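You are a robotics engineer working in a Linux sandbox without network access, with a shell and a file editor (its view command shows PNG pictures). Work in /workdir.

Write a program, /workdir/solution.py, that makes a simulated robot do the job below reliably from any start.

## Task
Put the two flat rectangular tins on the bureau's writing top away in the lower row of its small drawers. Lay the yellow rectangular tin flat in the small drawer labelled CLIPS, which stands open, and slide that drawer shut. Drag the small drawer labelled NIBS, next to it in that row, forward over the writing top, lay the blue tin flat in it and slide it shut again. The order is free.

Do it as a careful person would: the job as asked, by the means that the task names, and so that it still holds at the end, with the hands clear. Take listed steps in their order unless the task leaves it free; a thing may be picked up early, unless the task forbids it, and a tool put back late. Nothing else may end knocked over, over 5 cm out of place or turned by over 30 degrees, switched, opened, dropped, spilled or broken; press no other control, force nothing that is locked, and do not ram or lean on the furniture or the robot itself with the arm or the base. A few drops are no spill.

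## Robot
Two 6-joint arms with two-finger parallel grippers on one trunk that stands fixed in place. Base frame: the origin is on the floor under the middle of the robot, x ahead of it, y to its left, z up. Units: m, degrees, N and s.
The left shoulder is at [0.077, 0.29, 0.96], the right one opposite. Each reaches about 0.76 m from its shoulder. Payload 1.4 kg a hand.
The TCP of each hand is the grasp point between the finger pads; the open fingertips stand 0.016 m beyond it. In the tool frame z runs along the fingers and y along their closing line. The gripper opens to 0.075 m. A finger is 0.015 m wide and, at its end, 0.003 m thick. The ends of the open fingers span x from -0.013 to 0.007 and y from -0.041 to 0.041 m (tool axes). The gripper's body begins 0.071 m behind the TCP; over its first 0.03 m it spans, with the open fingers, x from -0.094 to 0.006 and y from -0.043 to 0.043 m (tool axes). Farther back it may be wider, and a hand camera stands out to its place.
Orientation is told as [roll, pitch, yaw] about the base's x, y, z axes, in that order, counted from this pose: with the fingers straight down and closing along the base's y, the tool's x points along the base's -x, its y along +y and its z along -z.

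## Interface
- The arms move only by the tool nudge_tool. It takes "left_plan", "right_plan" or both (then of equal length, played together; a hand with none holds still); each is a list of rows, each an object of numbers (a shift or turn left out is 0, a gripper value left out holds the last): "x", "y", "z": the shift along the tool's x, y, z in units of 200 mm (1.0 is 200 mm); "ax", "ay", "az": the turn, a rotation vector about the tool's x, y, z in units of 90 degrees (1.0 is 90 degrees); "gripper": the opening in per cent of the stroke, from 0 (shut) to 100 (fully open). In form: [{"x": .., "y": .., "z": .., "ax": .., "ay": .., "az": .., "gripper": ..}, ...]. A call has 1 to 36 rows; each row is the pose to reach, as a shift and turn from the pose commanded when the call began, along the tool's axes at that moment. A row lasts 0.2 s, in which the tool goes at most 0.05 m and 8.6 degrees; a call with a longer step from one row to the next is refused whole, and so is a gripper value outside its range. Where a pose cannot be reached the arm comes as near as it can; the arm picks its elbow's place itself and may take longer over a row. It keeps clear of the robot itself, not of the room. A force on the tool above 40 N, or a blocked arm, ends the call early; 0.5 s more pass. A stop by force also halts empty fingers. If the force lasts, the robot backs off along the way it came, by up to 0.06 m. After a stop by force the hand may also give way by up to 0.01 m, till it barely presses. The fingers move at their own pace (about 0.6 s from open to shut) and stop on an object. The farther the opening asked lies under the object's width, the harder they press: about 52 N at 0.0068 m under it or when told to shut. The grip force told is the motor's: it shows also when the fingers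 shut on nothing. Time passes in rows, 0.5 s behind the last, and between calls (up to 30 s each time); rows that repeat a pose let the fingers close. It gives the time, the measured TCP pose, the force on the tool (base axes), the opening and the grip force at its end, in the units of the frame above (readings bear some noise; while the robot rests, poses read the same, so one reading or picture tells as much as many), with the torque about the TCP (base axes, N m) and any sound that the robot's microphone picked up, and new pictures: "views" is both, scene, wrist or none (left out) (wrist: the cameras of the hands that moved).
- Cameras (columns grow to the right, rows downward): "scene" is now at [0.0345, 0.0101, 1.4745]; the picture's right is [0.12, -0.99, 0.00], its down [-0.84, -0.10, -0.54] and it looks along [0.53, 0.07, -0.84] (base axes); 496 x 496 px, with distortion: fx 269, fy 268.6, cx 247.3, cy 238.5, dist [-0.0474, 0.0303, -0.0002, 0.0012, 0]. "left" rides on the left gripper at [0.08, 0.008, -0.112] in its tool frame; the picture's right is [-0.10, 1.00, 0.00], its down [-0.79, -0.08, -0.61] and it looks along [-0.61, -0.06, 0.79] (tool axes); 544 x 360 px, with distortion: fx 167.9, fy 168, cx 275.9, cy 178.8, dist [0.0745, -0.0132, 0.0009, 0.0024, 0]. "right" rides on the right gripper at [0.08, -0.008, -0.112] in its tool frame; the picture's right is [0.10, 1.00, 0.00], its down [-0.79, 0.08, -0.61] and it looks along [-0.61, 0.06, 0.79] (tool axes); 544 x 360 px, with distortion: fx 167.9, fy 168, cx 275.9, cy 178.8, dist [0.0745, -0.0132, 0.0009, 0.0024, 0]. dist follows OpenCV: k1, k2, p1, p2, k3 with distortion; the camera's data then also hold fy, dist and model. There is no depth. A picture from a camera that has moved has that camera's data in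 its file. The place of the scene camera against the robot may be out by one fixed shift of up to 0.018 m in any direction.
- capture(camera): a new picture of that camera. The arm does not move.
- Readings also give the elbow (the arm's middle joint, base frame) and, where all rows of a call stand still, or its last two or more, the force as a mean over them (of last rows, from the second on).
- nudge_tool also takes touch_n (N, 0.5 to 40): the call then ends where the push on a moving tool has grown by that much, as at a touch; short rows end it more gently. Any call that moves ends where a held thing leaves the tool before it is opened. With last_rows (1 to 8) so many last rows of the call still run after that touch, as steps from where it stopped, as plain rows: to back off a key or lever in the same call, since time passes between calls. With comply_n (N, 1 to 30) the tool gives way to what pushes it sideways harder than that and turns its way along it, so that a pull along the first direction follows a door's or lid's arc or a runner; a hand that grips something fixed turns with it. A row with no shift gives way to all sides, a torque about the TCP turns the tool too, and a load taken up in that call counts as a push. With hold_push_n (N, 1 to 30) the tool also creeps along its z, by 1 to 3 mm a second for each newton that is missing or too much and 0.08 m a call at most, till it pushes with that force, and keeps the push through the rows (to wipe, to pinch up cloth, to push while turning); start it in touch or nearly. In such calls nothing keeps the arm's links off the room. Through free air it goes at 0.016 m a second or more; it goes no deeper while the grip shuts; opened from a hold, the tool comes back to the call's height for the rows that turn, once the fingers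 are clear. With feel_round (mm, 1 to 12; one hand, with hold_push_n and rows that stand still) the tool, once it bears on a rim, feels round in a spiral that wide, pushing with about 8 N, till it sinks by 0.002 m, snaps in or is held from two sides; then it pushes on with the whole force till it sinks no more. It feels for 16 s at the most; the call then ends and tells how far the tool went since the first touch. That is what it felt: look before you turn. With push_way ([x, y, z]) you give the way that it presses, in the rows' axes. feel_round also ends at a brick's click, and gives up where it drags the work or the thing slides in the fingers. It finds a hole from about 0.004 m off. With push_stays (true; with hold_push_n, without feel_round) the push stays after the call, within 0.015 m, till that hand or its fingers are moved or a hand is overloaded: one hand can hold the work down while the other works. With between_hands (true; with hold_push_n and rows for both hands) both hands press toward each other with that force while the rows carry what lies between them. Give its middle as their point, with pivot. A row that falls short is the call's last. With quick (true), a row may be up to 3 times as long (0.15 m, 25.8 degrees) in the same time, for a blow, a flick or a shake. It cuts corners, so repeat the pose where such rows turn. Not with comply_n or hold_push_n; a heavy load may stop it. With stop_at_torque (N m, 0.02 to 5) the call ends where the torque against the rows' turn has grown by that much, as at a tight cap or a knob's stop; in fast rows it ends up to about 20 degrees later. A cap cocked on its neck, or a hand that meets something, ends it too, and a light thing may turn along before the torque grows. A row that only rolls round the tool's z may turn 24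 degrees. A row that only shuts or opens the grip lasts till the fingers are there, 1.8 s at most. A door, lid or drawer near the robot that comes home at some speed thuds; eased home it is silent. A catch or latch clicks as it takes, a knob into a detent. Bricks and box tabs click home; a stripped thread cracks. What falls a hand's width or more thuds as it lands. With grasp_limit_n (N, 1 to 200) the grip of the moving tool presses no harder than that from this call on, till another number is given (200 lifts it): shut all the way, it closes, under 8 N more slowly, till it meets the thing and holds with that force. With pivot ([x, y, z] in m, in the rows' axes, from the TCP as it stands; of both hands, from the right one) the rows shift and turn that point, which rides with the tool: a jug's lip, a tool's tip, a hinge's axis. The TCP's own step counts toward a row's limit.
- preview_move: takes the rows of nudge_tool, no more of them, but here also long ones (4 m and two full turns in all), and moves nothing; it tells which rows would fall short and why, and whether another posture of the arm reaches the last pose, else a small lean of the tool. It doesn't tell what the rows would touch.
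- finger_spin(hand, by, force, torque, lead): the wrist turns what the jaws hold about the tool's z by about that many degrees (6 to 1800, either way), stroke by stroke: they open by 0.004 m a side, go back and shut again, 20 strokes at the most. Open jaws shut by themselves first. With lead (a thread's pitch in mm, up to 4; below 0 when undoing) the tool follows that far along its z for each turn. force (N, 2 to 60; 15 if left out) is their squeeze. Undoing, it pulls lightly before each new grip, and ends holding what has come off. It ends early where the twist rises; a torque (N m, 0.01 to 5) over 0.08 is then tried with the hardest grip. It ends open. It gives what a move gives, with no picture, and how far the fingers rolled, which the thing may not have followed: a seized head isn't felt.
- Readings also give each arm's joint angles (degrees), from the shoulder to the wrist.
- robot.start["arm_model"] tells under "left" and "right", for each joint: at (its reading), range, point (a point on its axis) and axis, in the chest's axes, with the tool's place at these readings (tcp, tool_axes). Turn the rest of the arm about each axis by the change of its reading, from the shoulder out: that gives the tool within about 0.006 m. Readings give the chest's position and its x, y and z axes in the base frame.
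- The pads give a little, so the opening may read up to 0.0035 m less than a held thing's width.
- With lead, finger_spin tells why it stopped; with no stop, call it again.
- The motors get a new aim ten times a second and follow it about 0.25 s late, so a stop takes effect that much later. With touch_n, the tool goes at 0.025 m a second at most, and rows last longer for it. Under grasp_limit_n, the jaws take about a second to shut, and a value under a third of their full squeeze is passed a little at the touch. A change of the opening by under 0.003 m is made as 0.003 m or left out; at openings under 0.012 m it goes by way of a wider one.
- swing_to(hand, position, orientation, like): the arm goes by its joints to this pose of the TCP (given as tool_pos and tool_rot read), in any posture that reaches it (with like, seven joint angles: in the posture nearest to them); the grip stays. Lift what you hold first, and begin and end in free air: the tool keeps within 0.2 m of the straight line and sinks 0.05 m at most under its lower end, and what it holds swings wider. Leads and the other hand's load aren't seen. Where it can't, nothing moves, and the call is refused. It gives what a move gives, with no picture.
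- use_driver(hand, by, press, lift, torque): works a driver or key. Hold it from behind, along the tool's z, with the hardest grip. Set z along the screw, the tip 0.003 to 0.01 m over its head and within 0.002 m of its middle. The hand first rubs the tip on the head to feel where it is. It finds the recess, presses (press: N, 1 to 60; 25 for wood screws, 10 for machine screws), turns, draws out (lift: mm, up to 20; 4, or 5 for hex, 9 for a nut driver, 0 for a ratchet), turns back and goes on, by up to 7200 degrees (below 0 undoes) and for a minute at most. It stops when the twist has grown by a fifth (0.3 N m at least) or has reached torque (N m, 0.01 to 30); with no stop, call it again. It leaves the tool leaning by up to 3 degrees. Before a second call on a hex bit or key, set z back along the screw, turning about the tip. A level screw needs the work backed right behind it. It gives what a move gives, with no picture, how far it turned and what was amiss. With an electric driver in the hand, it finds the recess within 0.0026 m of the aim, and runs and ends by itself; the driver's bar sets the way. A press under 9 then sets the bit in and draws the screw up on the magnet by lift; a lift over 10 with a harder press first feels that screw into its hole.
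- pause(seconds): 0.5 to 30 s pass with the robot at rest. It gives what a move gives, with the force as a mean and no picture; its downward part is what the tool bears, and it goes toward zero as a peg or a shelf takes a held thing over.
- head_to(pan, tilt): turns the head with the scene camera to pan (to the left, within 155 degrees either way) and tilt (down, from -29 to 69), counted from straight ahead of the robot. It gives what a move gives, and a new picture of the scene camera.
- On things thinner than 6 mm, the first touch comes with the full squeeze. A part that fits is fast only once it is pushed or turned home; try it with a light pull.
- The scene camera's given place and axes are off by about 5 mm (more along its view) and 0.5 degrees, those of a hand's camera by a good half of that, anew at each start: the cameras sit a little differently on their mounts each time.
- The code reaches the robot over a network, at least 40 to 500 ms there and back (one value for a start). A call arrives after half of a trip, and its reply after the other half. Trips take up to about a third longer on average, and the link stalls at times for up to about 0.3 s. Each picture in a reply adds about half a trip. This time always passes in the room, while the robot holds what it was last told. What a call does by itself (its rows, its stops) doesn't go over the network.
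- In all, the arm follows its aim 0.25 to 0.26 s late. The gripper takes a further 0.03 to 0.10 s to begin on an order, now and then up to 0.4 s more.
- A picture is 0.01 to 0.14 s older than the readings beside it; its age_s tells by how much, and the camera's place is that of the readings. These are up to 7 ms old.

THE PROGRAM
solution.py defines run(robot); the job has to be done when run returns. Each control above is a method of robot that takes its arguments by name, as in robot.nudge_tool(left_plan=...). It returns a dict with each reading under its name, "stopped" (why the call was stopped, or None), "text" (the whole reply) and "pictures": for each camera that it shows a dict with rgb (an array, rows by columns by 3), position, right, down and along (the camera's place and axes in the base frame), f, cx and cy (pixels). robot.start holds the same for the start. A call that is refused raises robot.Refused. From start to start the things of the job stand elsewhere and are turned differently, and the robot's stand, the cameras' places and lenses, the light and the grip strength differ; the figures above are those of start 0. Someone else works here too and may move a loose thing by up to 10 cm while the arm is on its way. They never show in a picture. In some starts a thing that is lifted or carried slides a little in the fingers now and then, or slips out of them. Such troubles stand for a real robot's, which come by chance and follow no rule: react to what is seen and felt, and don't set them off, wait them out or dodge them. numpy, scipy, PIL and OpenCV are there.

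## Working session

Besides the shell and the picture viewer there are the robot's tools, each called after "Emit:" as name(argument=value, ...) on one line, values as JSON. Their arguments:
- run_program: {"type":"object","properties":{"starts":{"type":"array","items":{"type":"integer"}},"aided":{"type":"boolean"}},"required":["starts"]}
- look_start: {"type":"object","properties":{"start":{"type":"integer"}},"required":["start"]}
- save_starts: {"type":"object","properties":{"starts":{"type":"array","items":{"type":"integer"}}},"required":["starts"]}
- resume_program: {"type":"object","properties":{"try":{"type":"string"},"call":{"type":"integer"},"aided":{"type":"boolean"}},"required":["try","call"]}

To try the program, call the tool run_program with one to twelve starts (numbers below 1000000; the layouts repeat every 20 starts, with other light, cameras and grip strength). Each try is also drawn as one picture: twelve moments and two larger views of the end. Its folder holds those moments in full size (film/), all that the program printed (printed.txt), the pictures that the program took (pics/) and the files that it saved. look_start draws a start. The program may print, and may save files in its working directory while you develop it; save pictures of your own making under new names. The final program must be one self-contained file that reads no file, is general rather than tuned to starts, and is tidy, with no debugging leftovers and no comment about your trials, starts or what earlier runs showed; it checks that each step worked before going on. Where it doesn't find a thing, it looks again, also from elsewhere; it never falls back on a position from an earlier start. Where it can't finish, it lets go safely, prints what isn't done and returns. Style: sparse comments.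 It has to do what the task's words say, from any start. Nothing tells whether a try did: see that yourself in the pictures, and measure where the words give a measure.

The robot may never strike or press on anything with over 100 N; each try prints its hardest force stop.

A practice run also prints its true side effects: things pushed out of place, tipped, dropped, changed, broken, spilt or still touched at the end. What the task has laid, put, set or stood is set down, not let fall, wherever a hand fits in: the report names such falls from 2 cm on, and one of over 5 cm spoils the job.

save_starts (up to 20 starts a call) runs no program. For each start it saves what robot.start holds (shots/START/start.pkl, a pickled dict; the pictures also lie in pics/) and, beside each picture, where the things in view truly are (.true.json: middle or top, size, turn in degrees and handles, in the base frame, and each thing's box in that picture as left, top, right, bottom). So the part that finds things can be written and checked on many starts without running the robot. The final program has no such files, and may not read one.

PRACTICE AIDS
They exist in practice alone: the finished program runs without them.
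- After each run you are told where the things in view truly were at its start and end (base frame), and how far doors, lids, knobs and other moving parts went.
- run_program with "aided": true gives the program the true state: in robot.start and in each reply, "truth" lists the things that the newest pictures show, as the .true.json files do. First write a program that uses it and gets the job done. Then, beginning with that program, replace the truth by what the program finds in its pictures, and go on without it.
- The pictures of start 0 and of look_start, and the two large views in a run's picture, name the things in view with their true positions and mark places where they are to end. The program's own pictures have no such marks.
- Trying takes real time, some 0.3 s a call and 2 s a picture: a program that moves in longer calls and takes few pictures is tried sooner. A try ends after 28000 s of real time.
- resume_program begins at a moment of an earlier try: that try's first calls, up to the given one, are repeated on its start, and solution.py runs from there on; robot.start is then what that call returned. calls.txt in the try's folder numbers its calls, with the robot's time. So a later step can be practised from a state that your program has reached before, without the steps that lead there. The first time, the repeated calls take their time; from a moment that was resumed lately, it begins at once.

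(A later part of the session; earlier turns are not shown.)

```bash
cd /workdir; cat dev/p3_arm.py dev/p4_plan.py
```

```text
from p2_see import *  # BUILD-DROP


# ---------------------------------------------------------------- the arms

class Arm:
    """Moves one arm by its joints and keeps track of where its hand truly is."""

    def __init__(self, robot, name):
        self.robot, self.name, self.side = robot, name, 1 if name == "left" else -1
        self.note(robot.start)
        self.command = self.reading
        self.bureau = np.eye(4)
        self.errors, self.steady = np.zeros(10), np.zeros(10)
        self.doubt = np.diag([1.0, 1.0, 1.2, 2.5, 2.5, 2.0, 0.016, 0.016, 0.0015, 0.8]) ** 2
        self.located, self.held, self.width = False, None, 0.0
        self.mount, self.mount_fit = inverse(self.reading) @ View(robot.start["pictures"][name]).T, 0.0
        self.told_mount = self.mount
        self.lens = self.masked(robot.start["pictures"][name])

    def note(self, reply):
        R = Rotation.from_euler("xyz", reply[self.name + "_tool_rot"], degrees=True).as_matrix()
        self.reading = pose(reply[self.name + "_tool_pos"], R @ FINGERS_DOWN)
        self.q = solve(self.side, self.reading)
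        self.gap, self.angles = reply[self.name + "_finger_gap"], list(reply[self.name + "_joint angles"])

    def calibrate(self, picture):
        if self.mount_fit < 0.92 and self.gap > FULL_GAP - 0.001:
            mount, fit = fit_mount(View(picture), self.told_mount, self.side)
            if fit > self.mount_fit:
                self.mount, self.mount_fit = mount, fit

    def frame(self, errors):
        """The bureau's pose in the base frame; errors holds six joint offsets and four corrections of that pose."""
        return self.bureau @ pose(errors[..., 6:9], turn(2, errors[..., 9]))

    def tool(self, q=None):
        return inverse(self.frame(self.errors)) @ forward(self.side, (self.q if q is None else q) + self.errors[:6])

    def joints(self, T, least_elbow=ELBOW_STRAIGHT):
        return solve(self.side, self.frame(self.errors) @ T, least_elbow) - self.errors[:6]

    def distance(self, point):
        return np.linalg.norm((apply(self.frame(self.errors), np.array([point]))[0] - shoulder(self.side))[:2])

    def friction(self, q):
        """How far the joints stay behind their command when they move."""
        reach = np.linalg.norm(forward(self.side, q)[:2, 3] - shoulder(self.side)[:2])
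        return np.array([0.2, 0.05 + 0.9 * reach, 0.35, 0.3, 0.35, 0.3])

    def within_reach(self, T):
        return forward(self.side, np.clip(solve(self.side, T, 20), JOINT_LOW - (7, 7, 24, 3, 7, 4), JOINT_HIGH + 3))

    def send(self, poses, gap=None, **options):
        """Commands the poses row by row. Returns why the arm did not get through them, or None."""
        for first in range(0, len(poses), 36):
            part = self.within_reach(poses[first:first + 36])
            twists = to_twist(inverse(self.command) @ part) / ((0.2,) * 3 + (90,) * 3)
            rows = [dict(zip(("x", "y", "z", "ax", "ay", "az"), map(float, twist))) for twist in twists]
            if gap is not None:
                rows[0]["gripper"] = float(np.clip(100 * gap / FULL_GAP, 0, 100))
            reply = self.robot.nudge_tool(**{self.name + "_plan": rows}, views="none", **options)
            self.note(reply)
            trace("send", self, reply)  # BUILD-DROP
            if reply["stopped"] or "out of reach" in reply["text"]:
                self.resync()
                return reply["stopped"] or "a pose was out of reach"
            self.command = part[-1]
        return None

    def resync(self):
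        """Makes the commanded pose known again after a call has been cut short."""
        self.command = self.within_reach(self.reading)
        angles = Rotation.from_matrix(self.command[:3, :3] @ FINGERS_DOWN).as_euler("xyz", degrees=True)
        trace("  resync")  # BUILD-DROP
        with suppress(self.robot.Refused):
            self.note(self.robot.swing_to(hand=self.name, position=self.command[:3, 3].tolist(),
                                          orientation=angles.tolist(), like=self.angles))
            trace("  synced", (self.reading - self.command)[:3, 3] * 1000)  # BUILD-DROP

    def follow(self, path, step=0.025, gap=None, keep=False):
        """Goes through joint poses, at step metres a row, slowly at both ends. Returns why it was stopped.

        The command leads each joint by its friction, or with keep by as much as it does now.
        """
        corners = np.vstack([self.q, path])
        fine = resample(corners, np.linspace(0, len(corners) - 1, 20 * len(corners)))
        poses = forward(self.side, fine)
        gone = np.append(0, np.cumsum(travel(poses[:-1], poses[1:]) + 1e-9))
        count = int(np.ceil(gone[-1] / step)) + 3
        pace = np.minimum(np.minimum(np.arange(1, count + 1) / 2, np.arange(count, 0, -1) / 3.5), 1)
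        Q = resample(fine, np.interp(np.cumsum(pace) / pace.sum() * gone[-1], gone, np.arange(len(fine))))
        lead, turned, way, commands = solve(self.side, self.command) - self.q, self.q, np.zeros(6), []
        for q in np.vstack([Q, Q[-1], Q[-1]]):
            moves = abs(q - turned) > 0.06
            way, turned = np.where(moves, np.sign(q - turned), way), np.where(moves, q, turned)
            if not keep:
                lead = lead + np.clip(SAG + way * self.friction(q) - lead, -0.7, 0.7) * abs(way)
            commands.append(q + lead)
        stopped = self.send(forward(self.side, np.array(commands)), gap)
        trace("follow", self, Q[-1], way)  # BUILD-DROP
        return stopped

    def settle(self, goal, within, tries=3):
        for _ in range(tries):
            miss = to_twist(inverse(self.reading) @ forward(self.side, goal))
            if np.linalg.norm(miss * (1, 1, 1, 0.001, 0.001, 0.001)) < within:
                break
            stopped = self.send(line(self.command, self.command @ from_twist(0.85 * miss), 3)[[0, 1, 2, 2]])
            trace("follow", self, goal, np.zeros(6))  # BUILD-DROP
            if stopped:
                return stopped
        return None

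    def press(self, sign, force):
        """Creeps into the bureau or out of it until the force has grown by so much."""
        steps = np.cumsum(np.linspace(0.0008, 0.0026, 36))[:, None] * sign * self.frame(self.errors)[:3, 0]
        self.send(shifted(self.command, steps), touch_n=force)
        trace("follow", self, self.q, np.zeros(6))  # BUILD-DROP

    def relax(self):
        """Stops pulling or pushing."""
        self.send(line(self.command, forward(self.side, self.q + SAG), 5))

    def grip(self, gap, force=30):
        return self.send(self.command[None], gap, grasp_limit_n=force)

    def picture(self):
        """A picture from the hand's camera, taken at rest."""
        for _ in range(3):
            reply = self.robot.capture(camera=self.name)
            picture = reply["pictures"][self.name]
            if np.linalg.norm((self.reading @ self.told_mount)[:3, 3] - picture["position"]) < 0.003:
                break
            trace("  still moving")  # BUILD-DROP
            self.note(self.robot.pause(seconds=0.5))
        trace("capture", self, reply)  # BUILD-DROP
        return self.masked(picture)

    def masked(self, picture):
        self.calibrate(picture)
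        view = View(picture)
        blank_out(view, [apply(inverse(self.mount), part) for part in hand_outline(self.gap)], 3)
        return view

    def correct(self, view, edges, screens):
        """Improves the joint offsets and the bureau's pose from the edges of the labels in view.

        The offsets are a steady part plus some play that differs from look to look.
        """
        camera = self.tool() @ self.mount
        edges = edges[:, ~hidden(camera[:3, 3], edges[0], screens)]
        if view.shows(view.pixels(apply(inverse(camera), edges[0]))).sum() < 15:
            return False

        def to_camera(p):
            return inverse(forward(self.side, self.q + p[..., :6]) @ self.mount) @ self.frame(p)

        prior = self.doubt + np.diag(PLAY ** 2)
        root, image = np.linalg.cholesky(prior), view.paper(1.0)

        def score(z):
            T = to_camera(self.steady + z @ root.T)
            contrast, seen = contrast_along(view, image, apply(T, 2 * edges[0] - edges[2]), apply(T, edges[2]))
            return (np.clip(contrast, -30, 30) * seen).sum(1) - 12 * (z ** 2).sum(1)

        first = self.steady + search(score, np.ones(10), 600, 7) @ root.T
        errors, doubt, agree = fit_edges(view, view.paper(), lambda p: apply(to_camera(p), edges),
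                                         self.steady, prior, (4, 3, 2, 2), 6, first, 0.001)
        seen = view.shows(view.pixels(apply(to_camera(errors), edges[0]))).sum()
        trace("correct", self, errors, agree.sum(), seen)  # BUILD-DROP
        if agree.sum() < max(15, 0.5 * seen):
            return False
        gain = self.doubt @ np.linalg.inv(prior)
        self.errors, self.steady = errors, self.steady + gain @ (errors - self.steady)
        self.doubt, self.located = self.doubt - gain @ (prior - doubt) @ gain.T, True
        return True
from p3_arm import *  # BUILD-DROP


# ---------------------------------------------------------------- planning

class Desk:
    """What is known of the drawers and the tins, in the bureau's frame."""

    def __init__(self):
        self.slid = {"CLIPS": TRAVEL, "NIBS": 0.0}
        self.unsure = set()
        self.tins = {}

    def changed(self, **slid):
        other = Desk()
        other.slid, other.tins = {**self.slid, **slid}, dict(self.tins)
        return other

    def labels(self):
        """The edges of the labels whose places are known."""
        edges = label_edges(list(self.slid.values())).reshape(3, 8, -1, 3)
        return np.delete(edges, [i for i, name in enumerate(self.slid) if name in self.unsure], 1).reshape(3, -1, 3)

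    def drawers(self, without=None):
        return [box for name, slid in self.slid.items() if name != without for box in drawer_boxes(name, slid)]

    def screens(self, without=None):
        return self.drawers(without) + CABINET_BOXES[:3]

    def floors(self):
        return [DESK_BOX] + [(-slid, 0.05, COLUMN[name] - 0.07, COLUMN[name] + 0.07, TOP, FLOOR)
                             for name, slid in self.slid.items()]

    def obstacles(self, without=None):
        boxes = CABINET_BOXES + self.drawers(without) + [OTHER_THINGS_BOX]
        for colour, tin in self.tins.items():
            if colour != without:
                corners = apply(tin, TIN_POINTS)
                boxes.append(tuple(np.c_[corners.min(0), corners.max(0)].ravel()))
        return boxes


def clearance(arm, q, desk, gap, held=None, without=None, may_rest=False):
    """The least room round the arm; with may_rest, fingers and tin may touch what they would stand on."""
    T, joints = links(arm.side, q + arm.errors[:6])
    to_bureau = inverse(arm.frame(arm.errors))
    obstacles, floors = desk.obstacles(without), desk.floors()
    tips = finger_points(gap) if held is None else np.vstack([finger_points(gap), apply(held, TIN_POINTS)])
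    room = box_distance(apply(to_bureau @ T, tips), obstacles if may_rest else obstacles + floors).min(-1)
    for middles, radii in ((apply(T, HAND_BALLS[0]), HAND_BALLS[1] + 0.003), arm_balls(joints)):
        room = np.minimum(room, (box_distance(apply(to_bureau, middles), obstacles + floors) - radii).min(-1))
    own = box_distance(apply(T, np.vstack([tips[::12], HAND_BALLS[0][-14:]])), ROBOT_BOXES).min(-1) - 0.03
    return np.minimum(np.minimum(room, own), 0.03 + 0.01 * (joint_room(q) - 3))


def evolve(score, spread, count, rounds, seed=0):
    """The best parameters near zero, by differential evolution."""
    rng = np.random.default_rng(seed)
    pool = rng.normal(size=(2 * count, len(spread))) * spread
    pool[0] = 0
    scores = score(pool)
    for _ in range(rounds):
        order = np.argsort(-scores)[:count]
        pool, scores = pool[order], scores[order]
        good, a, b = (pool[rng.integers(n, size=count)] for n in (count // 6, count, count))
        trial = pool + rng.uniform(0.4, 0.9, (count, 1)) * (good - pool + a - b)
        results = score(trial)
        pool[results > scores], scores = trial[results > scores], np.maximum(scores, results)
    return pool[np.argmax(scores)]


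def reach_yaw(arm, point):
    """The direction from the arm's shoulder to a point, in the bureau's frame."""
    way = np.asarray(point) - apply(inverse(arm.frame(arm.errors)), shoulder(arm.side)[None])[0]
    return np.degrees(np.arctan2(way[1], way[0]))


def route(arm, desk, goal, gap, held=None, without=None, margin=0.02):
    """Joint poses that lead to goal, clear of everything, or None."""
    ends = np.array([arm.q, goal])
    T = arm.tool(ends)
    end_room = clearance(arm, ends, desk, gap, held, without)
    at = np.r_[np.arange(8) / 8, 1 + np.arange(18) / 18, 2 + np.arange(9) / 8]

    def corners(p):
        vias = np.clip(arm.joints(nudged(T, p.reshape(-1, 2, 4))), np.minimum(JOINT_LOW, ends.min(0)), JOINT_HIGH)
        return np.stack([ends[0] + 0 * vias[:, 0], vias[:, 0], vias[:, 1], goal + 0 * vias[:, 0]], 1)

    def lack(p):
        Q = resample(corners(p), at)
        steps = np.linalg.norm(np.diff(arm.tool(Q)[..., :3, 3], axis=1), axis=-1)
        gone = np.pad(np.cumsum(steps, 1), ((0, 0), (1, 0)))
        wanted = np.minimum(np.minimum(end_room[0] + 0.2 * gone, end_room[1] + 0.2 * (gone[:, -1:] - gone)), margin)
        room = clearance(arm, Q, desk, gap, held, without)
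        return np.maximum(wanted - room, 0), gone[:, -1], room.min(1)

    def score(p):
        short, length, _ = lack(p + lift)
        return -(20 * short.max(1) + 40 * short.mean(1) + length)

    if lack(np.zeros(8))[0].max() < 0.002:
        return goal[None]
    for seed, height in enumerate((0.03, 0.08, 0.14)):
        lift = np.array([-0.5 * height, 0, height, 0] * 2)
        p = evolve(score, np.array([0.025, 0.02, 0.03, 6] * 2), 24, 8, seed) + lift
        if lack(p)[2][0] > min(end_room.min(), 0.5 * margin) - 0.003:
            return corners(p)[0, 1:]
    return None


def lookout(arm, desk, probes, margin, seed):
    """A joint pose from which the hand's camera sees the probes from above, and the labels."""
    rng = np.random.default_rng(seed)
    places = rng.uniform((-0.42, -0.15, 0.86), (-0.05, 0.26, 1.06), (4000, 3))
    yaw = np.clip(reach_yaw(arm, probes.mean(0)), -45, 45)
    T = tool_pose(places, *rng.uniform((5, yaw - 45, -80), (70, yaw + 45, 80), (4000, 3)).T)
    q = arm.joints(T)
    q = q[joint_room(q) > 8][:1200]
    q = q[clearance(arm, q, desk, FULL_GAP) > margin]
    if not len(q):
        raise Failure("the %s hand has no place to look from" % arm.name)
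    camera = arm.tool(q) @ arm.mount

    def sight(points, facing):
        seen = arm.lens.shows(arm.lens.pixels(apply(inverse(camera), points)))
        seen &= ~hidden(camera[:, :3, 3], points, desk.screens())
        return (seen * np.sqrt(np.minimum(detail(camera, points, facing) / 10, 1))).mean(1)

    labels = sight(desk.labels()[0, ::5], np.array([-1.0, 0, 0]))
    score = sight(probes, UP) + np.minimum(labels, 0.4) - 0.0012 * abs(q - arm.q).max(1)
    return q[np.argmax(score + rng.normal(0, 0.08 * min(seed, 1), len(q)))]


def grasp(side, tilt, along):
    """The tool's pose on a flat tin, in its frame: heading along side quarter turns, tips just off the top."""
    T = tool_pose(np.zeros(3), tilt, 90.0 * np.asarray(side))
    corner = turn(2, 90.0 * np.asarray(side))[..., 0] * np.asarray(along)[..., None] + (0.001 - TIN_HALF[2]) * UP
    return shifted(T, corner - T[..., :3, :3] @ (0.007, 0, 0.016))


def grip_width(side):
    return 2 * TIN_HALF[1 - side % 2]


def open_width(side):
    return min(grip_width(side) + 0.022, FULL_GAP)


def backed(T, height):
    """Drawn back along the fingers until it is so much higher."""
    return shifted(T, T[..., :3, 2] * (height / np.minimum(T[..., 2:3, 2], -0.5)))


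def grasp_room(arm, desk, colour, T, side):
    """The clearance of grasp poses together with the way down to them."""
    q = arm.joints(np.stack([backed(T, h) for h in (0, 0.02, HOVER)]))
    room = np.where(joint_room(q).min(0) > 2, 1.0, -1.0)
    if (room > 0).any():
        room[room > 0] = clearance(arm, q[:, room > 0], desk, open_width(side), without=colour, may_rest=True).min(0)
    return room


def grasps(arm, desk, colour, tin):
    """All (side, tilt, along, clearance) with which the arm can take a tin."""
    found = []
    for side in range(4):
        tilt, along = grid(np.arange(5, 55, 5.0), FAR_END[side % 2] - np.array([0, 0.01, 0.02, 0.028]))
        room = grasp_room(arm, desk, colour, tin @ grasp(side, tilt, along), side)
        found += [(side, t, a, r) for t, a, r in zip(tilt, along, room) if r > 0.003]
    return found


def laying(arm, desk, name, held, width):
    """The tool's pose that brings a held tin lowest into a drawer, and how far its middle then still has to sink."""
    aim = np.array([-0.045, COLUMN[name], 0])
    yaw = np.clip(reach_yaw(arm, aim), -25, 25)
    lowest = np.vstack([apply(held, TIN_POINTS), finger_points(width)[::12]])

    def joints(p):
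        T = tool_pose(aim + np.clip(p[..., :3], -0.04, 0.04) * (1, 1, 0), 55 + p[..., 3], yaw + p[..., 4], p[..., 5])
        T = shifted(T, (FLOOR - apply(T, lowest)[..., 2].min(-1) + np.maximum(p[..., 2], 0))[..., None] * UP)
        return arm.joints(T, 31)

    def cost(p):
        q = joints(p)
        T = arm.tool(q)
        tin = T @ held
        corners, room = apply(tin, TIN_POINTS), clearance(arm, q, desk, width + RELEASE, held, may_rest=True)
        outside = np.maximum(corners[..., 0].max(-1) + 0.018, 0) * 0.1
        outside += np.maximum(0.02 - desk.slid[name] - corners[..., 0].min(-1), 0)
        outside += np.maximum(abs(corners[..., 1] - COLUMN[name]).max(-1) - 0.057, 0)
        short = np.maximum(0.0045 - room, 0) + outside + 0.0003 * np.maximum(3 - joint_room(q), 0)
        steep = 0.002 * np.maximum(np.degrees(np.arccos(np.minimum(abs(tin[..., 2, 2]), 1))) - 48, 0)
        sink, fall = tin[..., 2, 3] - FLOOR - TIN_HALF[2], corners[..., 2].min(-1) - FLOOR
        total = sink + 0.5 * fall + 6 * short + steep + 0.03 * abs(T[..., 2, 1]) - 0.1 * room
        return total, np.where((room > 0.002) & (outside < 0.003), sink, np.inf)

    p = evolve(lambda p: -cost(p)[0], np.array([0.014, 0.012, 0.015, 10, 10, 6]), 48, 50)
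    return arm.tool(joints(p)), float(cost(p)[1])


def way_in(arm, desk, goal, held, width):
    """The tool's poses above the drawer and halfway down to goal."""
    def poses(p):
        middle, above = np.moveaxis(nudged(goal, p.reshape(-1, 2, 4)), 1, 0)
        rise = (RIM + 0.012 - apply(above @ held, TIN_POINTS)[..., 2].min(-1))[:, None] * UP
        return np.stack([shifted(above, rise), shifted(middle, rise / 2), goal + 0 * above], 1)

    spread = np.array([0.012, 0.005, 0.012, 6, 0.016, 0.008, 0, 9])

    def score(p):
        Q = resample(arm.joints(poses(p)), np.linspace(0, 1.9, 12))
        room = np.minimum(clearance(arm, Q, desk, width + RELEASE, held, may_rest=True), 0.016)
        return 3 * np.minimum(room - np.linspace(0.004, 0, 12), 0.008).min(1) + room.mean(1) - 0.0001 * ((p / (spread + 1e-9)) ** 2).sum(1)

    return poses(evolve(score, spread, 36, 25))[0, :2]


def on_knob(name, slid, p):
    """The tool pinching a knob, swung round its axis by p[0] and away from it by p[1]."""
    R = turn(0, p[..., 0]) @ tool_pose(np.zeros(3), 60 - p[..., 1], 0)[..., :3, :3] @ turn(0, np.clip(p[..., 2], -8, 8))
    return pose((-slid - 0.019, COLUMN[name], KNOB_Z) - R @ (-0.003, 0, 0.004), R)


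def on_front(name, slid, p):
    """The shut fingertips against a drawer's front."""
    T = tool_pose(np.zeros(3), 60 + p[..., 2], p[..., 3], p[..., 4])
    tips = apply(T, finger_points(0))
    place = np.stack([-slid - tips[..., 0].max(-1), COLUMN[name] + np.clip(p[..., 0], -0.052, 0.052),
                      0.83 + np.clip(p[..., 1], -0.02, 0.02)], -1)
    return shifted(T, place - T[..., :3, 2] * (0, 0.016, 0.016))


def handling(arm, desk, name, hold, inmost):
    """The best parameters of hold (on_knob or on_front) for a drawer's travel out from inmost, their clearance and worth."""
    spread, gap = ((35, 10, 4), KNOB_GAP) if hold is on_knob else ((0.04, 0.01, 10, 20, 25), 0)

    def room(p):
        result = 1.0
        for slid in np.linspace(inmost, TRAVEL + 0.025, 5):
            T = hold(name, slid, p)
            result = np.minimum(result, clearance(arm, arm.joints(T), desk, gap, without=name))
            parts = drawer_boxes(name, slid)[:1] if hold is on_knob else drawer_boxes(name, slid)[3:]
            tips = box_distance(apply(T, finger_points(gap)), parts).min(-1)
            result = np.minimum(result, tips + 0.008 * (hold is on_knob))
        return result

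    def score(p):
        T = hold(name, inmost, p)
        ease = np.minimum(joint_room(arm.joints(T)), 20)
        return np.minimum(room(p), 0.015) + 0.0003 * ease + 0.015 * T[..., 0, 2]

    p = evolve(score, np.array(spread, float), 36, 16)
    return p, float(room(p)), float(score(p))


def sweep(name, p):
    """Boxes round all that passes low over the writing top when a drawer is pulled out by its knob."""
    T = on_knob(name, 0, p)
    middles = apply(T, np.vstack([finger_points(KNOB_GAP), HAND_BALLS[0]]))
    radii = np.append(np.zeros(len(middles) - len(HAND_BALLS[1])), HAND_BALLS[1])
    low = middles[:, 2] - radii < TOP + 0.024
    boxes = [(x - r - TRAVEL - 0.03, x + r, y - r, y + r, TOP, RIM) for (x, y, _), r in zip(middles[low], radii[low])]
    return boxes + [(-TRAVEL - 0.03, 0, COLUMN[name] - 0.075, COLUMN[name] + 0.075, TOP, RIM)]
```

```bash
cd /workdir; cat dev/p5_job.py
```

```text
from p4_plan import *  # BUILD-DROP


# ---------------------------------------------------------------- the job

class Job:
    def __init__(self, robot):
        self.robot = robot
        self.arms = [Arm(robot, "left"), Arm(robot, "right")]
        self.desk = Desk()
        self.active = None
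        self.loose = list(DRAWER_OF)
        self.left_open = list(COLUMN)
        self.taken = None
        self.missed = None
        self.sinks = {}
        self.looks = 0

    # ------------------------------------------------------------ moving and looking

    def find_bureau(self):
        for arm in self.arms:
            arm.follow([PARKED])
        pan = self.robot.start["head pan, tilt"][0]
        nearer = self.arms[0 if pan > 0 else 1]
        for count, swing in enumerate((0, 0, 0, -40, 40, -80, 80, -130, 130)):
            if count == 1:
                nearer.follow([PARKED + (60, 0, 0, 0, 0, 0)])
            reply = self.robot.head_to(pan=float(np.clip(pan + swing, -150, 150)), tilt=35.0 if count == 2 else 48.0)
            bureau, labels = find_bureau(View(reply["pictures"]["scene"]))
            trace("bureau", bureau[:2, 3] * 1000, round(heading(bureau), 1), labels)  # BUILD-DROP
            if labels >= 4:
                for arm in self.arms:
                    arm.bureau = bureau
                self.active = nearer if count else None
                return
        raise Failure("the bureau was not found")

    def move(self, arm, q, gap=None, without=None, step=0.025):
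        """Takes an arm through free air to a joint pose, with the other one parked."""
        if self.active not in (None, arm):
            self.move(self.active, PARKED, FULL_GAP)
        self.active = arm
        later = gap is not None and gap > arm.gap + 0.002 and clearance(arm, arm.q, self.desk, gap) < 0.008
        width, margin = arm.gap if later else max(gap or 0, arm.gap), 0.02 if arm.located else 0.04
        for count in range(4):
            goal = lookout(arm, self.desk, TOP_PROBES[0], 0.05, count) if count else q
            path = route(arm, self.desk, goal, width, arm.held, without, margin)
            if path is not None and count:
                trace("  detour")  # BUILD-DROP
                self.check(arm, arm.follow(path, step))
                path = route(arm, self.desk, q, width, arm.held, without, margin)
            if path is not None:
                self.check(arm, arm.follow(path, step, None if later else gap))
                if later:
                    arm.grip(gap)
                return
        raise Setback("no free way for the %s arm" % arm.name)

    def reach(self, arm, T, step=0.01, within=0.0025):
        """Takes the tool straight to a pose nearby."""
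        self.check(arm, arm.follow([arm.joints(T)], step))
        self.check(arm, arm.settle(arm.joints(T), within))

    def check(self, arm, stopped):
        if arm.held is not None:
            if stopped:
                arm.grip(0)
            if abs(arm.gap - arm.width) > 0.007:
                arm.held = None
                raise Setback("the tin slipped out of the fingers")
        if stopped:
            raise Setback(stopped)

    def look(self, arm):
        """Takes a picture and brings the hand's pose, the drawers and a carried tin up to date."""
        view, desk = arm.picture(), self.desk
        if arm.held is not None:
            self.see_held(arm, view, self.taken[0])
        if arm.correct(view, desk.labels(), desk.screens()):
            for name in COLUMN:
                slid = drawer_opening(view, arm.tool() @ arm.mount, name, desk.screens(name))
                if slid is not None:
                    trace("  " + name, round(slid * 1000, 1))  # BUILD-DROP
                    desk.slid[name] = float(np.clip(slid, 0, TRAVEL))
                    desk.unsure.discard(name)
        trace("look", arm, desk)  # BUILD-DROP
        return view

    def see_held(self, arm, view, colour):
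        """Notes where a carried tin is if it has plainly slid in the fingers."""
        tip = pose((0, 0, 0.01), np.eye(3))

        def held(p):
            return nudged(tip, p) @ inverse(tip) @ arm.held

        camera, screens = arm.tool() @ arm.mount, self.desk.screens()
        image, fits = tint(view, camera, colour), []
        for spread in ((0.0005, 0.0005, 0.0005, 0.5), (0.005, 0.001, 0.005, 15)):
            fits.append(fit_tin(view, image, camera, lambda p: arm.tool() @ held(p), np.array(spread), screens))
        (_, seen, stayed, _), (p, _, slid, _) = fits
        trace("  held", p * (1000, 1000, 1000, 1), round(seen, 2), round(stayed, 2), round(slid, 2))  # BUILD-DROP
        if seen > 0.6 and slid > max(stayed + 0.2, 0.75):
            arm.held = held(p)
        blank_out(view, [apply(inverse(arm.mount) @ arm.held, TIN_POINTS)], 5)

    def spot(self, arm, view, colour):
        tin = find_tin(view, arm.tool() @ arm.mount, colour, self.desk.screens(), self.desk.tins.get(colour))
        trace("  spot", colour, None if tin is None else (tin[:2, 3] * 1000, round(heading(tin), 1)))  # BUILD-DROP
        if tin is not None:
            self.desk.tins[colour] = tin
        return tin

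    def look_round(self, probes, tries, only=None):
        """Yields pictures of the probes from one place after another."""
        middle = probes.mean(0)
        arms = sorted(self.arms, key=lambda arm: arm.distance(middle) - 0.08 * (arm is self.active))
        arms = [only] if only else [arm for arm in arms if arm is arms[0] or arm.distance(middle) < 0.72]
        for count in range(tries):
            arm = arms[count // 2 % len(arms)]
            self.looks += 1
            margin = 0.03 if arm.located else 0.06
            self.move(arm, lookout(arm, self.desk, probes, margin, self.looks * (count > 0)), FULL_GAP)
            view = self.look(arm)
            if arm.located:
                yield arm, view

    def survey(self, colour):
        """Looks for a tin on the writing top."""
        self.desk.tins.pop(colour, None)
        for probes, tries in zip(TOP_PROBES, (2, 4)):
            for arm, view in self.look_round(probes, tries):
                for other in self.loose:
                    self.spot(arm, view, other)
                if colour in self.desk.tins:
                    return True
        return False

    def ready(self, arm):
        """Lets an arm find its true pose before it works near anything."""
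        if not arm.located and not any(self.look_round(TOP_PROBES[0], 4, arm)):
            raise Failure("the %s hand does not see the drawers" % arm.name)

    def measure(self, name):
        """How far a drawer stands out."""
        y, z = grid(COLUMN[name] + np.linspace(-0.045, 0.045, 5), LABEL_Z[0] + np.array([-0.01, 0.01]))
        views = self.look_round(np.c_[0 * y - self.desk.slid[name] - 0.003, y, z], 6)
        while name in self.desk.unsure:
            if next(views, None) is None:
                raise Failure("the label of the %s drawer is not seen" % name)
        return self.desk.slid[name]

    def in_drawer(self, name):
        if self.measure(name) < 0.06:
            return False
        x, y = grid(np.linspace(-0.075, -0.015, 5), COLUMN[name] + np.linspace(-0.035, 0.035, 5))
        for arm, view in self.look_round(np.c_[x, y, 0 * x + FLOOR + 2 * TIN_HALF[2]], 4):
            inside = lies_inside(view, arm.tool() @ arm.mount, name, self.desk.drawers() + CABINET_BOXES)
            trace("  inside", inside)  # BUILD-DROP
            if inside:
                return True
        return False

    # ------------------------------------------------------------ choosing grasps

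    def sink(self, arm, name, side, tilt, along):
        """How far the middle of a tin held that way has still to sink when its end meets the drawer's floor."""
        key = arm.name, name, side % 2, tilt, round(along, 4)
        if arm.distance((-0.05, COLUMN[name], FLOOR)) > 0.74:
            return np.inf
        if key not in self.sinks:
            bare = self.desk.changed(**{name: TRAVEL})
            bare.tins = {}
            sink = laying(arm, bare, name, inverse(grasp(side, tilt, along)), grip_width(side))[1]
            self.sinks[key] = sink if sink < MOST_SINK else np.inf
        return self.sinks[key]

    def best_grasp(self, colour):
        """The least sink, with its arm and grasp, for a tin where it lies now."""
        name, tin = DRAWER_OF[colour], self.desk.tins[colour]
        desk, options = self.desk.changed(**{name: TRAVEL}), [(np.inf, np.inf, None, None)]
        for arm in self.arms:
            farthest = {}
            for side, tilt, along, room in grasps(arm, desk, colour, tin):
                if 10 <= tilt <= 40 and farthest.setdefault((side, tilt), along) == along:
                    sink = self.sink(arm, name, side, tilt, along)
                    ease = min(joint_room(arm.joints(tin @ grasp(side, tilt, along))), 14)
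                    cost = sink + 0.003 * (side % 2) - 0.0004 * ease - 0.4 * min(room, 0.01)
                    options.append((cost, sink, arm, (side, tilt, along)))
        return min(options, key=lambda option: option[0])[1:]

    def best_place(self, colour, keep_free):
        """The least sink after setting the tin down elsewhere, with the arm, grasp and place for that."""
        name = DRAWER_OF[colour]
        desk, tin = self.desk.changed(**{name: TRAVEL}), self.desk.tins[colour]
        x, y, yaw = grid(np.arange(-0.245, -0.16, 0.015), np.arange(-0.11, 0.2, 0.025), np.arange(-180, 180, 15.0))
        places = pose(np.c_[x, y, 0 * x + TOP + TIN_HALF[2]], turn(2, yaw))
        corners = apply(places, TIN_POINTS)
        free = box_distance(corners, desk.obstacles(colour)).min(1) > 0.025
        free &= box_distance(corners, keep_free).min(1) > 0.015
        places = places[free & (corners[..., 0].min(1) > TOP_X[0] + 0.012) & (corners[..., 1].max(1) < TOP_Y[1] - 0.025)]
        value = np.full(len(places), np.inf)
        for arm in self.arms:
            for tilt in (10.0, 15.0, 20.0, 25.0, 30.0):
                sink = self.sink(arm, name, 0, tilt, FAR_END[0])
                for side in (0, 2):
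                    better = np.flatnonzero(value > sink)
                    T = places[better] @ grasp(side, tilt, FAR_END[0])
                    # The place has to do also if the tin ends up a little off.
                    easy = joint_room(arm.joints(T)) > 14
                    value[better[easy][grasp_room(arm, desk, colour, T[easy], side) > 0.012]] = sink
        places, value = places[value < 1], value[value < 1]
        options = [(np.inf, np.inf, None, None, None)]
        for arm in self.arms if len(places) else ():
            found = grasps(arm, self.desk, colour, tin)
            for side in range(4):
                own = sorted((0.0001 * tilt + 0.15 * abs(along + 0.005) - 0.5 * min(room, 0.012), tilt, along)
                             for s, tilt, along, room in found if s == side)
                for cost, tilt, along in own[:1] + own[4::8]:
                    fits = grasp_room(arm, self.desk, colour, places @ grasp(side, tilt, along), side) > 0.008
                    cost += 0.004 * (side % 2) + 0.002 * (arm is not self.active)
                    total = np.where(fits, value + cost + 0.01 * travel(tin, places), np.inf)
                    best = np.argmin(total)
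                    if fits[best]:
                        options.append((total[best], value[best], arm, (side, tilt, along), places[best]))
        return min(options, key=lambda option: option[0])[1:]

    def best_hold(self, name, hold, inmost, desk):
        """The arm and the parameters for pulling or pushing a drawer."""
        arms = [arm for arm in self.arms if arm.distance((-0.02 - inmost, COLUMN[name], KNOB_Z)) < 0.77]
        options = [(*handling(arm, desk, name, hold, inmost), arm) for arm in arms]
        trace("hold", [(o[0], round(o[1] * 1000, 1), o[3].name) for o in options])  # BUILD-DROP
        options = [option for option in options if option[1] > 0.0005]
        if not options:
            raise Failure("the %s drawer is out of reach" % name)
        p, _, _, arm = max(options, key=lambda option: option[2] + 0.002 * (option[3] is self.active))
        return arm, p

    # ------------------------------------------------------------ tins

    def pick(self, arm, colour, grip):
        self.ready(arm)
        planned, gap = self.desk.tins[colour], open_width(grip[0])
        self.move(arm, arm.joints(backed(planned @ grasp(*grip), HOVER)), gap, colour)
        try:
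            planned = self.aim(arm, colour, planned, 0.02, True)
            self.reach(arm, backed(planned @ grasp(*grip), 0.018), within=0.004)
            planned = self.aim(arm, colour, planned, 0.012)
            self.reach(arm, planned @ grasp(*grip))
            planned = self.aim(arm, colour, planned, 0.012)
            self.check(arm, arm.settle(arm.joints(planned @ grasp(*grip)), 0.005))
            arm.grip(0)
            arm.width = grip_width(grip[0]) - 0.001
            trace("  gripped", arm.gap)  # BUILD-DROP
            if abs(arm.gap - arm.width) > 0.004:
                raise Setback("the fingers did not close on the tin")
        except Setback:
            arm.grip(gap)
            arm.follow([arm.joints(backed(arm.tool(), 0.025))], 0.012)
            raise
        held = inverse(arm.tool()) @ planned
        arm.held = inverse(grasp(*grip))
        arm.held[[0, 2], 3] = held[[0, 2], 3]
        self.taken = colour, grip, planned
        del self.desk.tins[colour]
        self.check(arm, arm.follow([arm.joints(backed(arm.tool(), 0.022))], 0.01))
        self.look(arm)

    def aim(self, arm, colour, planned, leeway, first=False):
        """The pose of the tin that is about to be taken, after another look at it."""
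        tin = self.spot(arm, self.look(arm), colour)
        if tin is None:
            # A tin that has been found again where it was missed before is just hard to see from here.
            if first and (self.missed is None or np.linalg.norm((self.missed - planned)[:3, 3]) > 0.008):
                self.missed = self.desk.tins.pop(colour)
                raise Setback("the tin is not seen where it lay")
            return planned
        turned = (heading(tin) - heading(planned) + 90) % 180 - 90
        if np.linalg.norm((tin - planned)[:3, 3]) > leeway or abs(turned) > 14:
            raise Setback("the tin lies elsewhere now")
        return pose(tin[:3, 3], turn(2, heading(planned) + turned / 2))

    def set_down(self, arm, place):
        colour, grip, _ = self.taken
        T = place @ grasp(*grip)
        self.move(arm, arm.joints(backed(T, 0.022)), step=0.02)
        self.look(arm)
        up = (T @ arm.held)[:3, 2]
        lean = np.clip(np.degrees(np.arctan2(np.cross(up, UP) @ T[:3, 1], up[2])), -15, 15)
        T = nudged(T, np.array([0, 0, 0, -lean]))
        lowest = apply(T, np.vstack([apply(arm.held, TIN_POINTS), finger_points(arm.width)]))[:, 2].min()
        T = shifted(T, (TOP - 0.001 - lowest) * UP)
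        self.reach(arm, T, 0.008, 0.006)
        self.desk.tins[colour] = place
        arm.held = None
        arm.grip(open_width(grip[0]))
        self.check(arm, arm.follow([arm.joints(backed(T, HOVER))], 0.012))
        self.spot(arm, self.look(arm), colour)

    def lay(self, arm, name):
        """Lowers the carried tin into a drawer and lets go of it there."""
        planned = None
        for _ in range(5):
            if planned is not arm.held:
                planned = arm.held
                goal, sink = laying(arm, self.desk, name, planned, arm.width)
                trace("laying", goal[:3, 3] * 1000, round(sink * 1000, 1))  # BUILD-DROP
                if sink > MOST_SINK + 0.007:
                    break
                above, middle = way_in(arm, self.desk, goal, planned, arm.width)
                self.move(arm, arm.joints(above), step=0.02)
                self.look(arm)
                continue
            try:
                self.check(arm, arm.settle(arm.joints(above), 0.004))
                self.reach(arm, middle, 0.008, 0.004)
                self.look(arm)
                self.check(arm, arm.settle(arm.joints(middle), 0.003))
                self.check(arm, arm.follow([arm.joints(goal)], 0.008))
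                if (arm.tool() - goal)[2, 3] > 0.003:
                    self.check(arm, arm.settle(arm.joints(goal), 0.003, 1))
                miss = (arm.tool() - goal)[:3, 3]
                trace("release", miss * 1000, (arm.tool() @ arm.held)[:3, 3] * 1000)  # BUILD-DROP
                if miss[2] < 0.012 and np.linalg.norm(miss[:2]) < 0.012:
                    arm.held = None
                    arm.grip(arm.gap + RELEASE)
                    return
            finally:
                arm.follow(arm.joints(np.stack([middle, above]))[int(arm.tool()[2, 3] > middle[2, 3]):], 0.012)
            self.check(arm, None)
            self.look(arm)
        raise Setback("the tin cannot be brought down in the drawer")

    # ------------------------------------------------------------ drawers

    def slide(self, arm, name, poses, start, end, force):
        """Moves a drawer with the tool, in stages that make up for the arm's give; with a force, on to its stop."""
        pulls = end > start
        self.desk.unsure.add(name)
        try:
            for count, slid in enumerate(np.linspace(start, end, 2 + int(abs(end - start) / 0.026))[1:]):
                stopped = arm.follow([arm.joints(poses(slid))], 0.008, keep=count > 0)
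                if pulls and arm.gap < 0.007:
                    raise Setback("the knob slipped out of the fingers")
                self.check(arm, stopped)
            if force:
                arm.press(-1 if pulls else 1, force)
        finally:
            slid = float(np.clip(poses(0)[0, 3] - arm.tool()[0, 3], 0, TRAVEL))
            self.desk.slid[name] = slid if pulls else min(slid, self.desk.slid[name])
            arm.relax()

    def pull(self, arm, name, p, force):
        self.ready(arm)
        T = on_knob(name, self.desk.slid[name], p)
        self.move(arm, arm.joints(shifted(T, -0.04 * T[:3, 2])), KNOB_GAP)
        try:
            for back in (0.02, 0):
                self.look(arm)
                T = on_knob(name, self.desk.slid[name], p)
                self.reach(arm, shifted(T, -back * T[:3, 2]), 0.008, 0.004 if back else 0.0025)
            arm.grip(0, 45)
            trace("  knob", arm.gap)  # BUILD-DROP
            if not 0.007 < arm.gap < 0.026:
                raise Setback("the fingers did not close on the knob")
            start = self.desk.slid[name]
            self.slide(arm, name, lambda slid: on_knob(name, slid, p), start, max(TRAVEL - 0.006, start + 0.001), force)
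        finally:
            arm.grip(KNOB_GAP, 45)
            arm.follow([arm.joints(shifted(arm.tool(), -0.035 * arm.tool()[:3, 2]))], 0.012)
        self.look(arm)

    def push(self, name, end, force=None):
        arm, p = self.best_hold(name, on_front, 0 if force else end, self.desk)
        self.ready(arm)
        self.move(arm, arm.joints(on_front(name, self.desk.slid[name] + 0.022, p)), 0.0)
        self.look(arm)
        try:
            self.slide(arm, name, lambda slid: on_front(name, slid, p), self.desk.slid[name] + 0.022, end, force)
        finally:
            arm.follow([arm.joints(on_front(name, self.desk.slid[name] + 0.035, p))], 0.012)
        self.look(arm)

    def shut(self, name):
        for force in (7, 14, 21, 28, None):
            with suppress(Setback):
                if self.measure(name) < 0.002:
                    self.left_open.remove(name)
                    return
                if force:
                    self.push(name, 0.008, force)
        raise Failure("the %s drawer does not shut" % name)

    # ------------------------------------------------------------ the whole

    def put_away(self, colour):
        """Gets a tin into its drawer step by step, starting afresh after each setback."""
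        name, moves, pulls, laid = DRAWER_OF[colour], 0, 0, False
        self.desk.tins.pop(colour, None)
        for _ in range(20):
            try:
                self.put_back()
                if laid and self.in_drawer(name):
                    return
                if colour not in self.desk.tins and not self.survey(colour):
                    if self.in_drawer(name):
                        return
                    if laid:
                        print("The %s tin was let go inside the %s drawer, but is not seen lying flat." % (colour, name))
                        return
                    raise Failure("the %s tin is not seen" % colour)
                laid, slid = False, self.measure(name)
                is_open, keep_free = slid > TRAVEL - (0.004 if pulls < 2 else 0.01), []
                if not is_open:
                    bare = self.desk.changed()
                    del bare.tins[colour]
                    puller, hold = self.best_hold(name, on_knob, slid, bare)
                    keep_free = sweep(name, hold)
                blocks = box_distance(apply(self.desk.tins[colour], TIN_POINTS), keep_free).min() < 0.005
                sink, arm, grip = self.best_grasp(colour)
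                trace("direct", colour, round(sink * 1000, 1), arm and arm.name, grip, blocks)  # BUILD-DROP
                if blocks or sink > (0.027 if moves < 2 else MOST_SINK):
                    better, mover, first_grip, place = self.best_place(colour, keep_free)
                    trace("staged", round(better * 1000, 1), mover and mover.name, first_grip, place is not None and (place[:2, 3] * 1000, round(heading(place))))  # BUILD-DROP
                    if better < (np.inf if blocks else sink - 0.006):
                        self.pick(mover, colour, first_grip)
                        self.set_down(mover, place)
                        moves += 1
                        continue
                if arm is None or sink == np.inf:
                    if slid < 0.05:
                        raise Failure("the %s tin cannot be taken where it lies" % colour)
                    # The open drawer keeps the hand from the tin.
                    self.push(name, 0.04)
                elif not is_open:
                    pulls += 1
                    self.pull(puller, name, hold, min(5 * pulls ** 2, 25))
                else:
                    self.pick(arm, colour, grip)
                    self.lay(arm, name)
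                    laid = True
            except Setback as setback:  # BUILD-DROP
                trace("SETBACK", setback)  # BUILD-DROP
            except Setback:
                continue
        raise Failure("the %s tin went wrong too often" % colour)

    def put_back(self):
        if self.active is not None and self.active.held is not None:
            self.set_down(self.active, self.taken[2])

    def attempt(self, step, *arguments):
        try:
            step(*arguments)
        except (Failure, self.robot.Refused) as failure:
            trace("FAILURE", failure)  # BUILD-DROP
            print("Trouble:", failure)
            return False
        return True

    def withdraw(self):
        """Frees the hand that has worked last and takes it away from the bureau."""
        arm = self.active
        if arm is None:
            return
        if not any(self.attempt(self.put_back) for _ in range(2)) and arm.held is not None:
            tin = apply(arm.tool() @ arm.held, TIN_POINTS)
            arm.follow([arm.joints(shifted(arm.tool(), (TOP - tin[:, 2].min()) * UP))], 0.008)
            arm.held = None
            arm.grip(arm.gap + RELEASE)
        any(self.attempt(self.move, arm, PARKED, FULL_GAP) for _ in range(3))

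    def run(self):
        if self.attempt(self.find_bureau):
            # What fails at first may work once the other tin is out of the way.
            for colour in 2 * list(DRAWER_OF):
                if colour in self.loose and self.attempt(self.put_away, colour):
                    self.loose.remove(colour)
                    self.desk.tins.pop(colour, None)
                if colour not in self.loose and DRAWER_OF[colour] in self.left_open:
                    self.attempt(self.shut, DRAWER_OF[colour])
            self.withdraw()
        for colour, name in DRAWER_OF.items():
            if colour in self.loose:
                print("Not done: the %s tin is not seen lying in the %s drawer." % (colour, name))
            if name in self.left_open and (self.desk.slid[name] > 0.002 or name in self.desk.unsure):
                print("Not done: the %s drawer is not shut." % name)


def run(robot):
    Job(robot).run()
```

```bash
cd /workdir; cat dev/key.sh; cat dev/tr.sh; cat dev/rep.py; ls runs/017_start1; ls runs/017_start1/film; cat runs/017_start1/printed.txt; sh dev/key.sh 017_start1 | head -80
```

```text
for r in "$@"; do echo "== $r"; sh /workdir/dev/tr.sh $r | grep "^direct\|^staged\|SETBACK\|FAILURE\|STOP\|TEXT\|^release\|inside\|^hold\|detour\|^laying\|knob\|moving\|resync" | cut -c1-170; done
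cut -c1-220 /workdir/runs/$1/trace.txt | grep -v "found\|    fit" | sed 's/np.float64//g; s/array//g; s/ \+/ /g; s/ q \[[^]]*\] dq \[[^]]*\] [-+0]*//; s/ gap .*//; s/\[ /[/g; s/moves tip by //; s/000000000000[0-9]*//g'
import pickle,cv2,sys
from p5_job import *
np.set_printoptions(suppress=True,linewidth=200,precision=1)
def load(run,n,before=False):
    d=pickle.load(open(f'/workdir/runs/{run}/look{n:02d}.pkl','rb'))
    a=Arm.__new__(Arm); a.__dict__.update(d['arm']); k=Desk(); k.slid=d['slid']; k.tins=d['tins']
    if before: a.errors,a.doubt,a.held=a.before
    v=a.masked(a.shot['pictures'][a.name]); a.lens=v
    return a,k,v
def draw(v,sets,k=3,crop=None,img=None):
    o=np.ascontiguousarray(v.rgb.astype(np.uint8)[...,::-1]) if img is None else np.clip(img,0,255).astype(np.uint8)[...,None].repeat(3,2)
    o=cv2.resize(o,None,fx=k,fy=k,interpolation=cv2.INTER_CUBIC)
    for pts,col in sets:
        for u in v.pixels(pts.reshape(-1,3)): cv2.circle(o,tuple(((np.clip(u,-99,999)+.5)*k).astype(int)),1,col,-1)
    if crop: o=o[crop[2]*k:crop[3]*k,crop[0]*k:crop[1]*k]
    return np.ascontiguousarray(o[::-1,::-1])
def overlay(run,n,k=2,crop=None):
    a,d,v=load(run,n); C=inverse(a.tool()@a.mount)
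    S=[(apply(C,label_edges(list(d.slid.values()))[0]),(0,0,255))]
    for T in d.tins.values(): S.append((apply(C@T,TIN_POINTS),(0,255,0)))
    if a.held is not None: S.append((apply(inverse(a.mount)@a.held,TIN_POINTS),(255,0,255)))
    o=draw(v,S,k,crop); cv2.putText(o,f'{run} {n}',(4,16),0,.5,(0,255,255),1); return o
if __name__=='__main__':
    run=sys.argv[1]; k=int(sys.argv[2]); crop=None if k<3 else (150,400,60,260); ims=[overlay(run,int(n),k,crop) for n in sys.argv[3:]]
    c=3 if k==1 else 2
    while len(ims)%c: ims.append(ims[0]*0)
    cv2.imwrite('/tmp/m.png',np.vstack([np.hstack(ims[i:i+c]) for i in range(0,len(ims),c)]))
calls.txt
film
film.png
look01.pkl
look02.pkl
look03.pkl
look04.pkl
look05.pkl
look06.pkl
look07.pkl
look08.pkl
look09.pkl
look10.pkl
look11.pkl
look12.pkl
look13.pkl
look14.pkl
look15.pkl
look16.pkl
look17.pkl
look18.pkl
look19.pkl
look20.pkl
look21.pkl
look22.pkl
look23.pkl
look24.pkl
look25.pkl
look26.pkl
look27.pkl
look28.pkl
look29.pkl
look30.pkl
look31.pkl
look32.pkl
look33.pkl
look34.pkl
look35.pkl
look36.pkl
look37.pkl
look38.pkl
look39.pkl
look40.pkl
look41.pkl
look42.pkl
look43.pkl
look44.pkl
look45.pkl
look46.pkl
look47.pkl
look48.pkl
look49.pkl
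look50.pkl
pics
printed.txt
solution.py
trace.txt
00_0s.png
01_21s.png
02_39s.png
03_61s.png
04_82s.png
05_107s.png
06_122s.png
07_148s.png
08_175s.png
09_211s.png
10_250s.png
11_280s.png
Trouble: the yellow tin is not seen
Trouble: the yellow tin is not seen
Not done: the yellow tin is not seen lying in the CLIPS drawer.
Not done: the CLIPS drawer is not shut.
== 017_start1
direct yellow 1.1 right (0, (40.0), (0.013)) False
 STOP stopped in row 5 (right hand): the held thing left the tool; the commanded pose is now the measured one
 resync
SETBACK the tin slipped out of the fingers
direct yellow 1.1 right (0, (40.0), (0.013)) False
laying [-37.4 156.9 815. ] 1.1
 STOP stopped in row 10 (right hand): the held thing left the tool; the commanded pose is now the measured one
 resync
SETBACK the tin slipped out of the fingers
 inside False
 inside False
 inside False
 inside False
FAILURE the yellow tin is not seen
hold [(([1.3, 4.1, -0.6]), 5.8, 'right')]
direct blue 1.1 right (0, (40.0), (0.013)) True
staged 5.5 right (0, (5.0), (-0.007)) (([-200., -85.]), -45)
hold [(([45.8, -0.9, 12.9]), 4.7, 'right')]
direct blue 1.1 right (0, (40.0), (0.013)) False
 knob 0.0213
 STOP stopped in row 11 (right hand): the force on the tool changed by as much as was asked; the commanded pose now lies on the row's line, as far along as 
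 resync
direct blue 1.1 right (0, (40.0), (0.013)) False
laying [-36.6 1.7 813.8] 1.3
release [-0.4 0.2 0.3] [-48.2 2. 802.6]
 inside True
hold [(([-0. , 0. , 10.3, 4.5, 47.1]), 15.8, 'right')]
 STOP stopped in row 16 (right hand): the force on the tool changed by as much as was asked; the commanded pose now lies on the row's line, as far along as 
 TEXT ['heard: thud']
 resync
 inside False
 inside False
 inside False
 inside False
FAILURE the yellow tin is not seen
```

```bash
cd /workdir/dev; python3 rep.py 017_start1 1 5 6 7 8 9 10 11 12 13; sh tr.sh 017_start1 | head -90
```

```text
 l t4 at [328. 299.4 1029.2] err [-0.7 -0.6 2.4] F [1.6, -1.9, 3.5]
 r t8 at [327.4 -301.8 1029.1] err [-1.3 -1.8 2.3] F [0.8, -0.9, 2.6]
bureau [461.1 -616.3] -44.8 5
 r t14 at [-202.4 -41.8 956.5] err [-0.4 -0.9 -0.3] F [-3.0, 1.5, -1.2]
 fix 129/133 [-3.6 5.9 -2.1]
 look 1 at [-205.9 -35.9 954.4]
 spot yellow (([-254.2, 173.6]), (11.1))
 spot blue (([-199.6, -16.4]), (-30.9))
direct yellow 1.1 right (0, (40.0), (0.013)) False
 r t21 at [-279.1 169.7 834.4] err [0.1 1. 1.7] F [0.4, -1.8, 1.7]
 fix 80/86 [2.3 -2.1 0.8]
 look 2 at [-276.9 167.7 835.2]
 spot yellow (([-254. , 175.7]), (12.0))
 r t23 at [-260.4 173.9 812.3] err [0.5 -0.3 1.5] F [-3.0, 0.7, 0.9]
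 fix 70/72 [-0.7 1. -0.3]
 look 3 at [-261.1 174.9 811.9]
 spot yellow (([-253.1, 175.7]), (12.8))
 r t26 at [-245.3 178. 793.9] err [-0. 0.5 1.2] F [-3.3, 0.8, 0.6]
 fix 61/64 [0.5 -0.1 0. ]
 look 4 at [-244.8 177.9 793.9]
 spot yellow (([-253.5, 175.8]), (13.3))
 gripped 0.0431
 STOP stopped in row 5 (right hand): the held thing left the tool; the commanded pose is now the measured one
 resync
 synced [-0.2 -0.7 -0.1]
 r t31 at [-259.7 174.4 812.7] err [1.5 -1. -3.9] F [-0.1, -0.8, 0.0]
SETBACK the tin slipped out of the fingers
 r t35 at [-262.8 129. 918.7] err [0.3 0.8 1.6] F [2.7, 0.7, 0.7]
 fix 126/130 [-0.6 0.6 0. ]
 look 5 at [-263.4 129.6 918.7]
 spot yellow (([-260.3, 175.2]), (12.0))
 spot blue (([-198.5, -16.8]), (-31.0))
direct yellow 1.1 right (0, (40.0), (0.013)) False
 r t39 at [-287. 168.4 831.7] err [-1.8 -1.5 -1.1] F [-1.8, -1.1, 1.8]
 fix 81/85 [1. -1.3 0.1]
 look 6 at [-285.9 167.1 831.8]
 spot yellow (([-261.4, 176. ]), (13.0))
 r t41 at [-267.4 175.3 812.1] err [0.9 0.8 1.3] F [-2.9, 0.5, 1.7]
 fix 70/73 [-0.5 0.9 0. ]
 look 7 at [-267.9 176.2 812.1]
 spot yellow (([-259.5, 175.3]), (11.8))
 r t44 at [-251.4 176.7 793.3] err [0.2 -0.3 0.5] F [-2.2, -0.1, 1.4]
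 fix 63/64 [-0.1 0.4 0.1]
 look 8 at [-251.5 177.1 793.4]
 spot yellow (([-259.6, 176.2]), (14.2))
 gripped 0.0431
 r t48 at [-268.8 175.6 815.6] err [-0.7 -0. -1.1] F [3.9, 0.3, -1.9]
 held [-1.6 -0.3 3.4 -0.4] 0.89 0.84 0.86
 fix 81/82 [0.6 -1.1 -0.3]
 look 9 at [-268.2 174.5 815.2]
laying [-37.4 156.9 815. ] 1.1
 STOP stopped in row 10 (right hand): the held thing left the tool; the commanded pose is now the measured one
 resync
 synced [0.1 0.4 -0.1]
 r t53 at [-151.6 150.5 894.9] err [-93.1 -6.2 -11.3] F [3.1, 0.9, 0.4]
SETBACK the tin slipped out of the fingers
 r t57 at [-262.3 129.5 918.8] err [0.9 1.3 1.8] F [3.3, -0.9, 1.0]
 fix 126/130 [-0. -0. 0.3]
 look 10 at [-262.3 129.5 919.2]
 spot yellow None
 spot blue (([-198.1, -16.6]), (-30.8))
 r t61 at [-201.6 33.9 976.8] err [-0.2 0.1 0.1] F [-2.2, 2.4, -1.9]
 fix 115/123 [-0. 0.7 -0.2]
 CLIPS 111.9
 look 11 at [-201.7 34.6 976.6]
 spot yellow None
 spot blue (([-199.5, -16.7]), (-31.4))
 r t65 at [-199.8 -10.6 921.8] err [1.2 -0.1 1.1] F [-0.4, 1.1, 1.8]
 fix 86/89 [0.4 0.7 -0.4]
 CLIPS 112.3
 look 12 at [-199.4 -9.9 921.3]
 spot yellow None
 spot blue (([-199.4, -17.1]), (-30.7))
 r t70 at [-201.2 53.3 969.6] err [0.1 -0.4 -1.2] F [-2.6, 1.0, -1.9]
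 fix 91/93 [0.1 -1.7 0.5]
 CLIPS 112.0
 NIBS 0.0
 look 13 at [-201.1 51.6 970.1]
 spot yellow None
 spot blue (([-199.7, -16.8]), (-31.1))
 r t73 at [-194.1 38.6 971.7] err [1.1 0.2 -0.9] F [3.6, -1.3, 0.7]
 fix 96/104 [-0.3 0.7 0.1]
 CLIPS 111.6
 NIBS -0.2
 look 14 at [-194.5 39.3 971.8]
 spot yellow None
 spot blue (([-199.5, -16.6]), (-31.7))
 r t76 at [-210.9 -75.1 955. ] err [1.1 -0.6 -0.3] F [2.4, -1.8, 0.4]
 fix 85/92 [0.4 0.2 -0.7]
 NIBS -0.2
```

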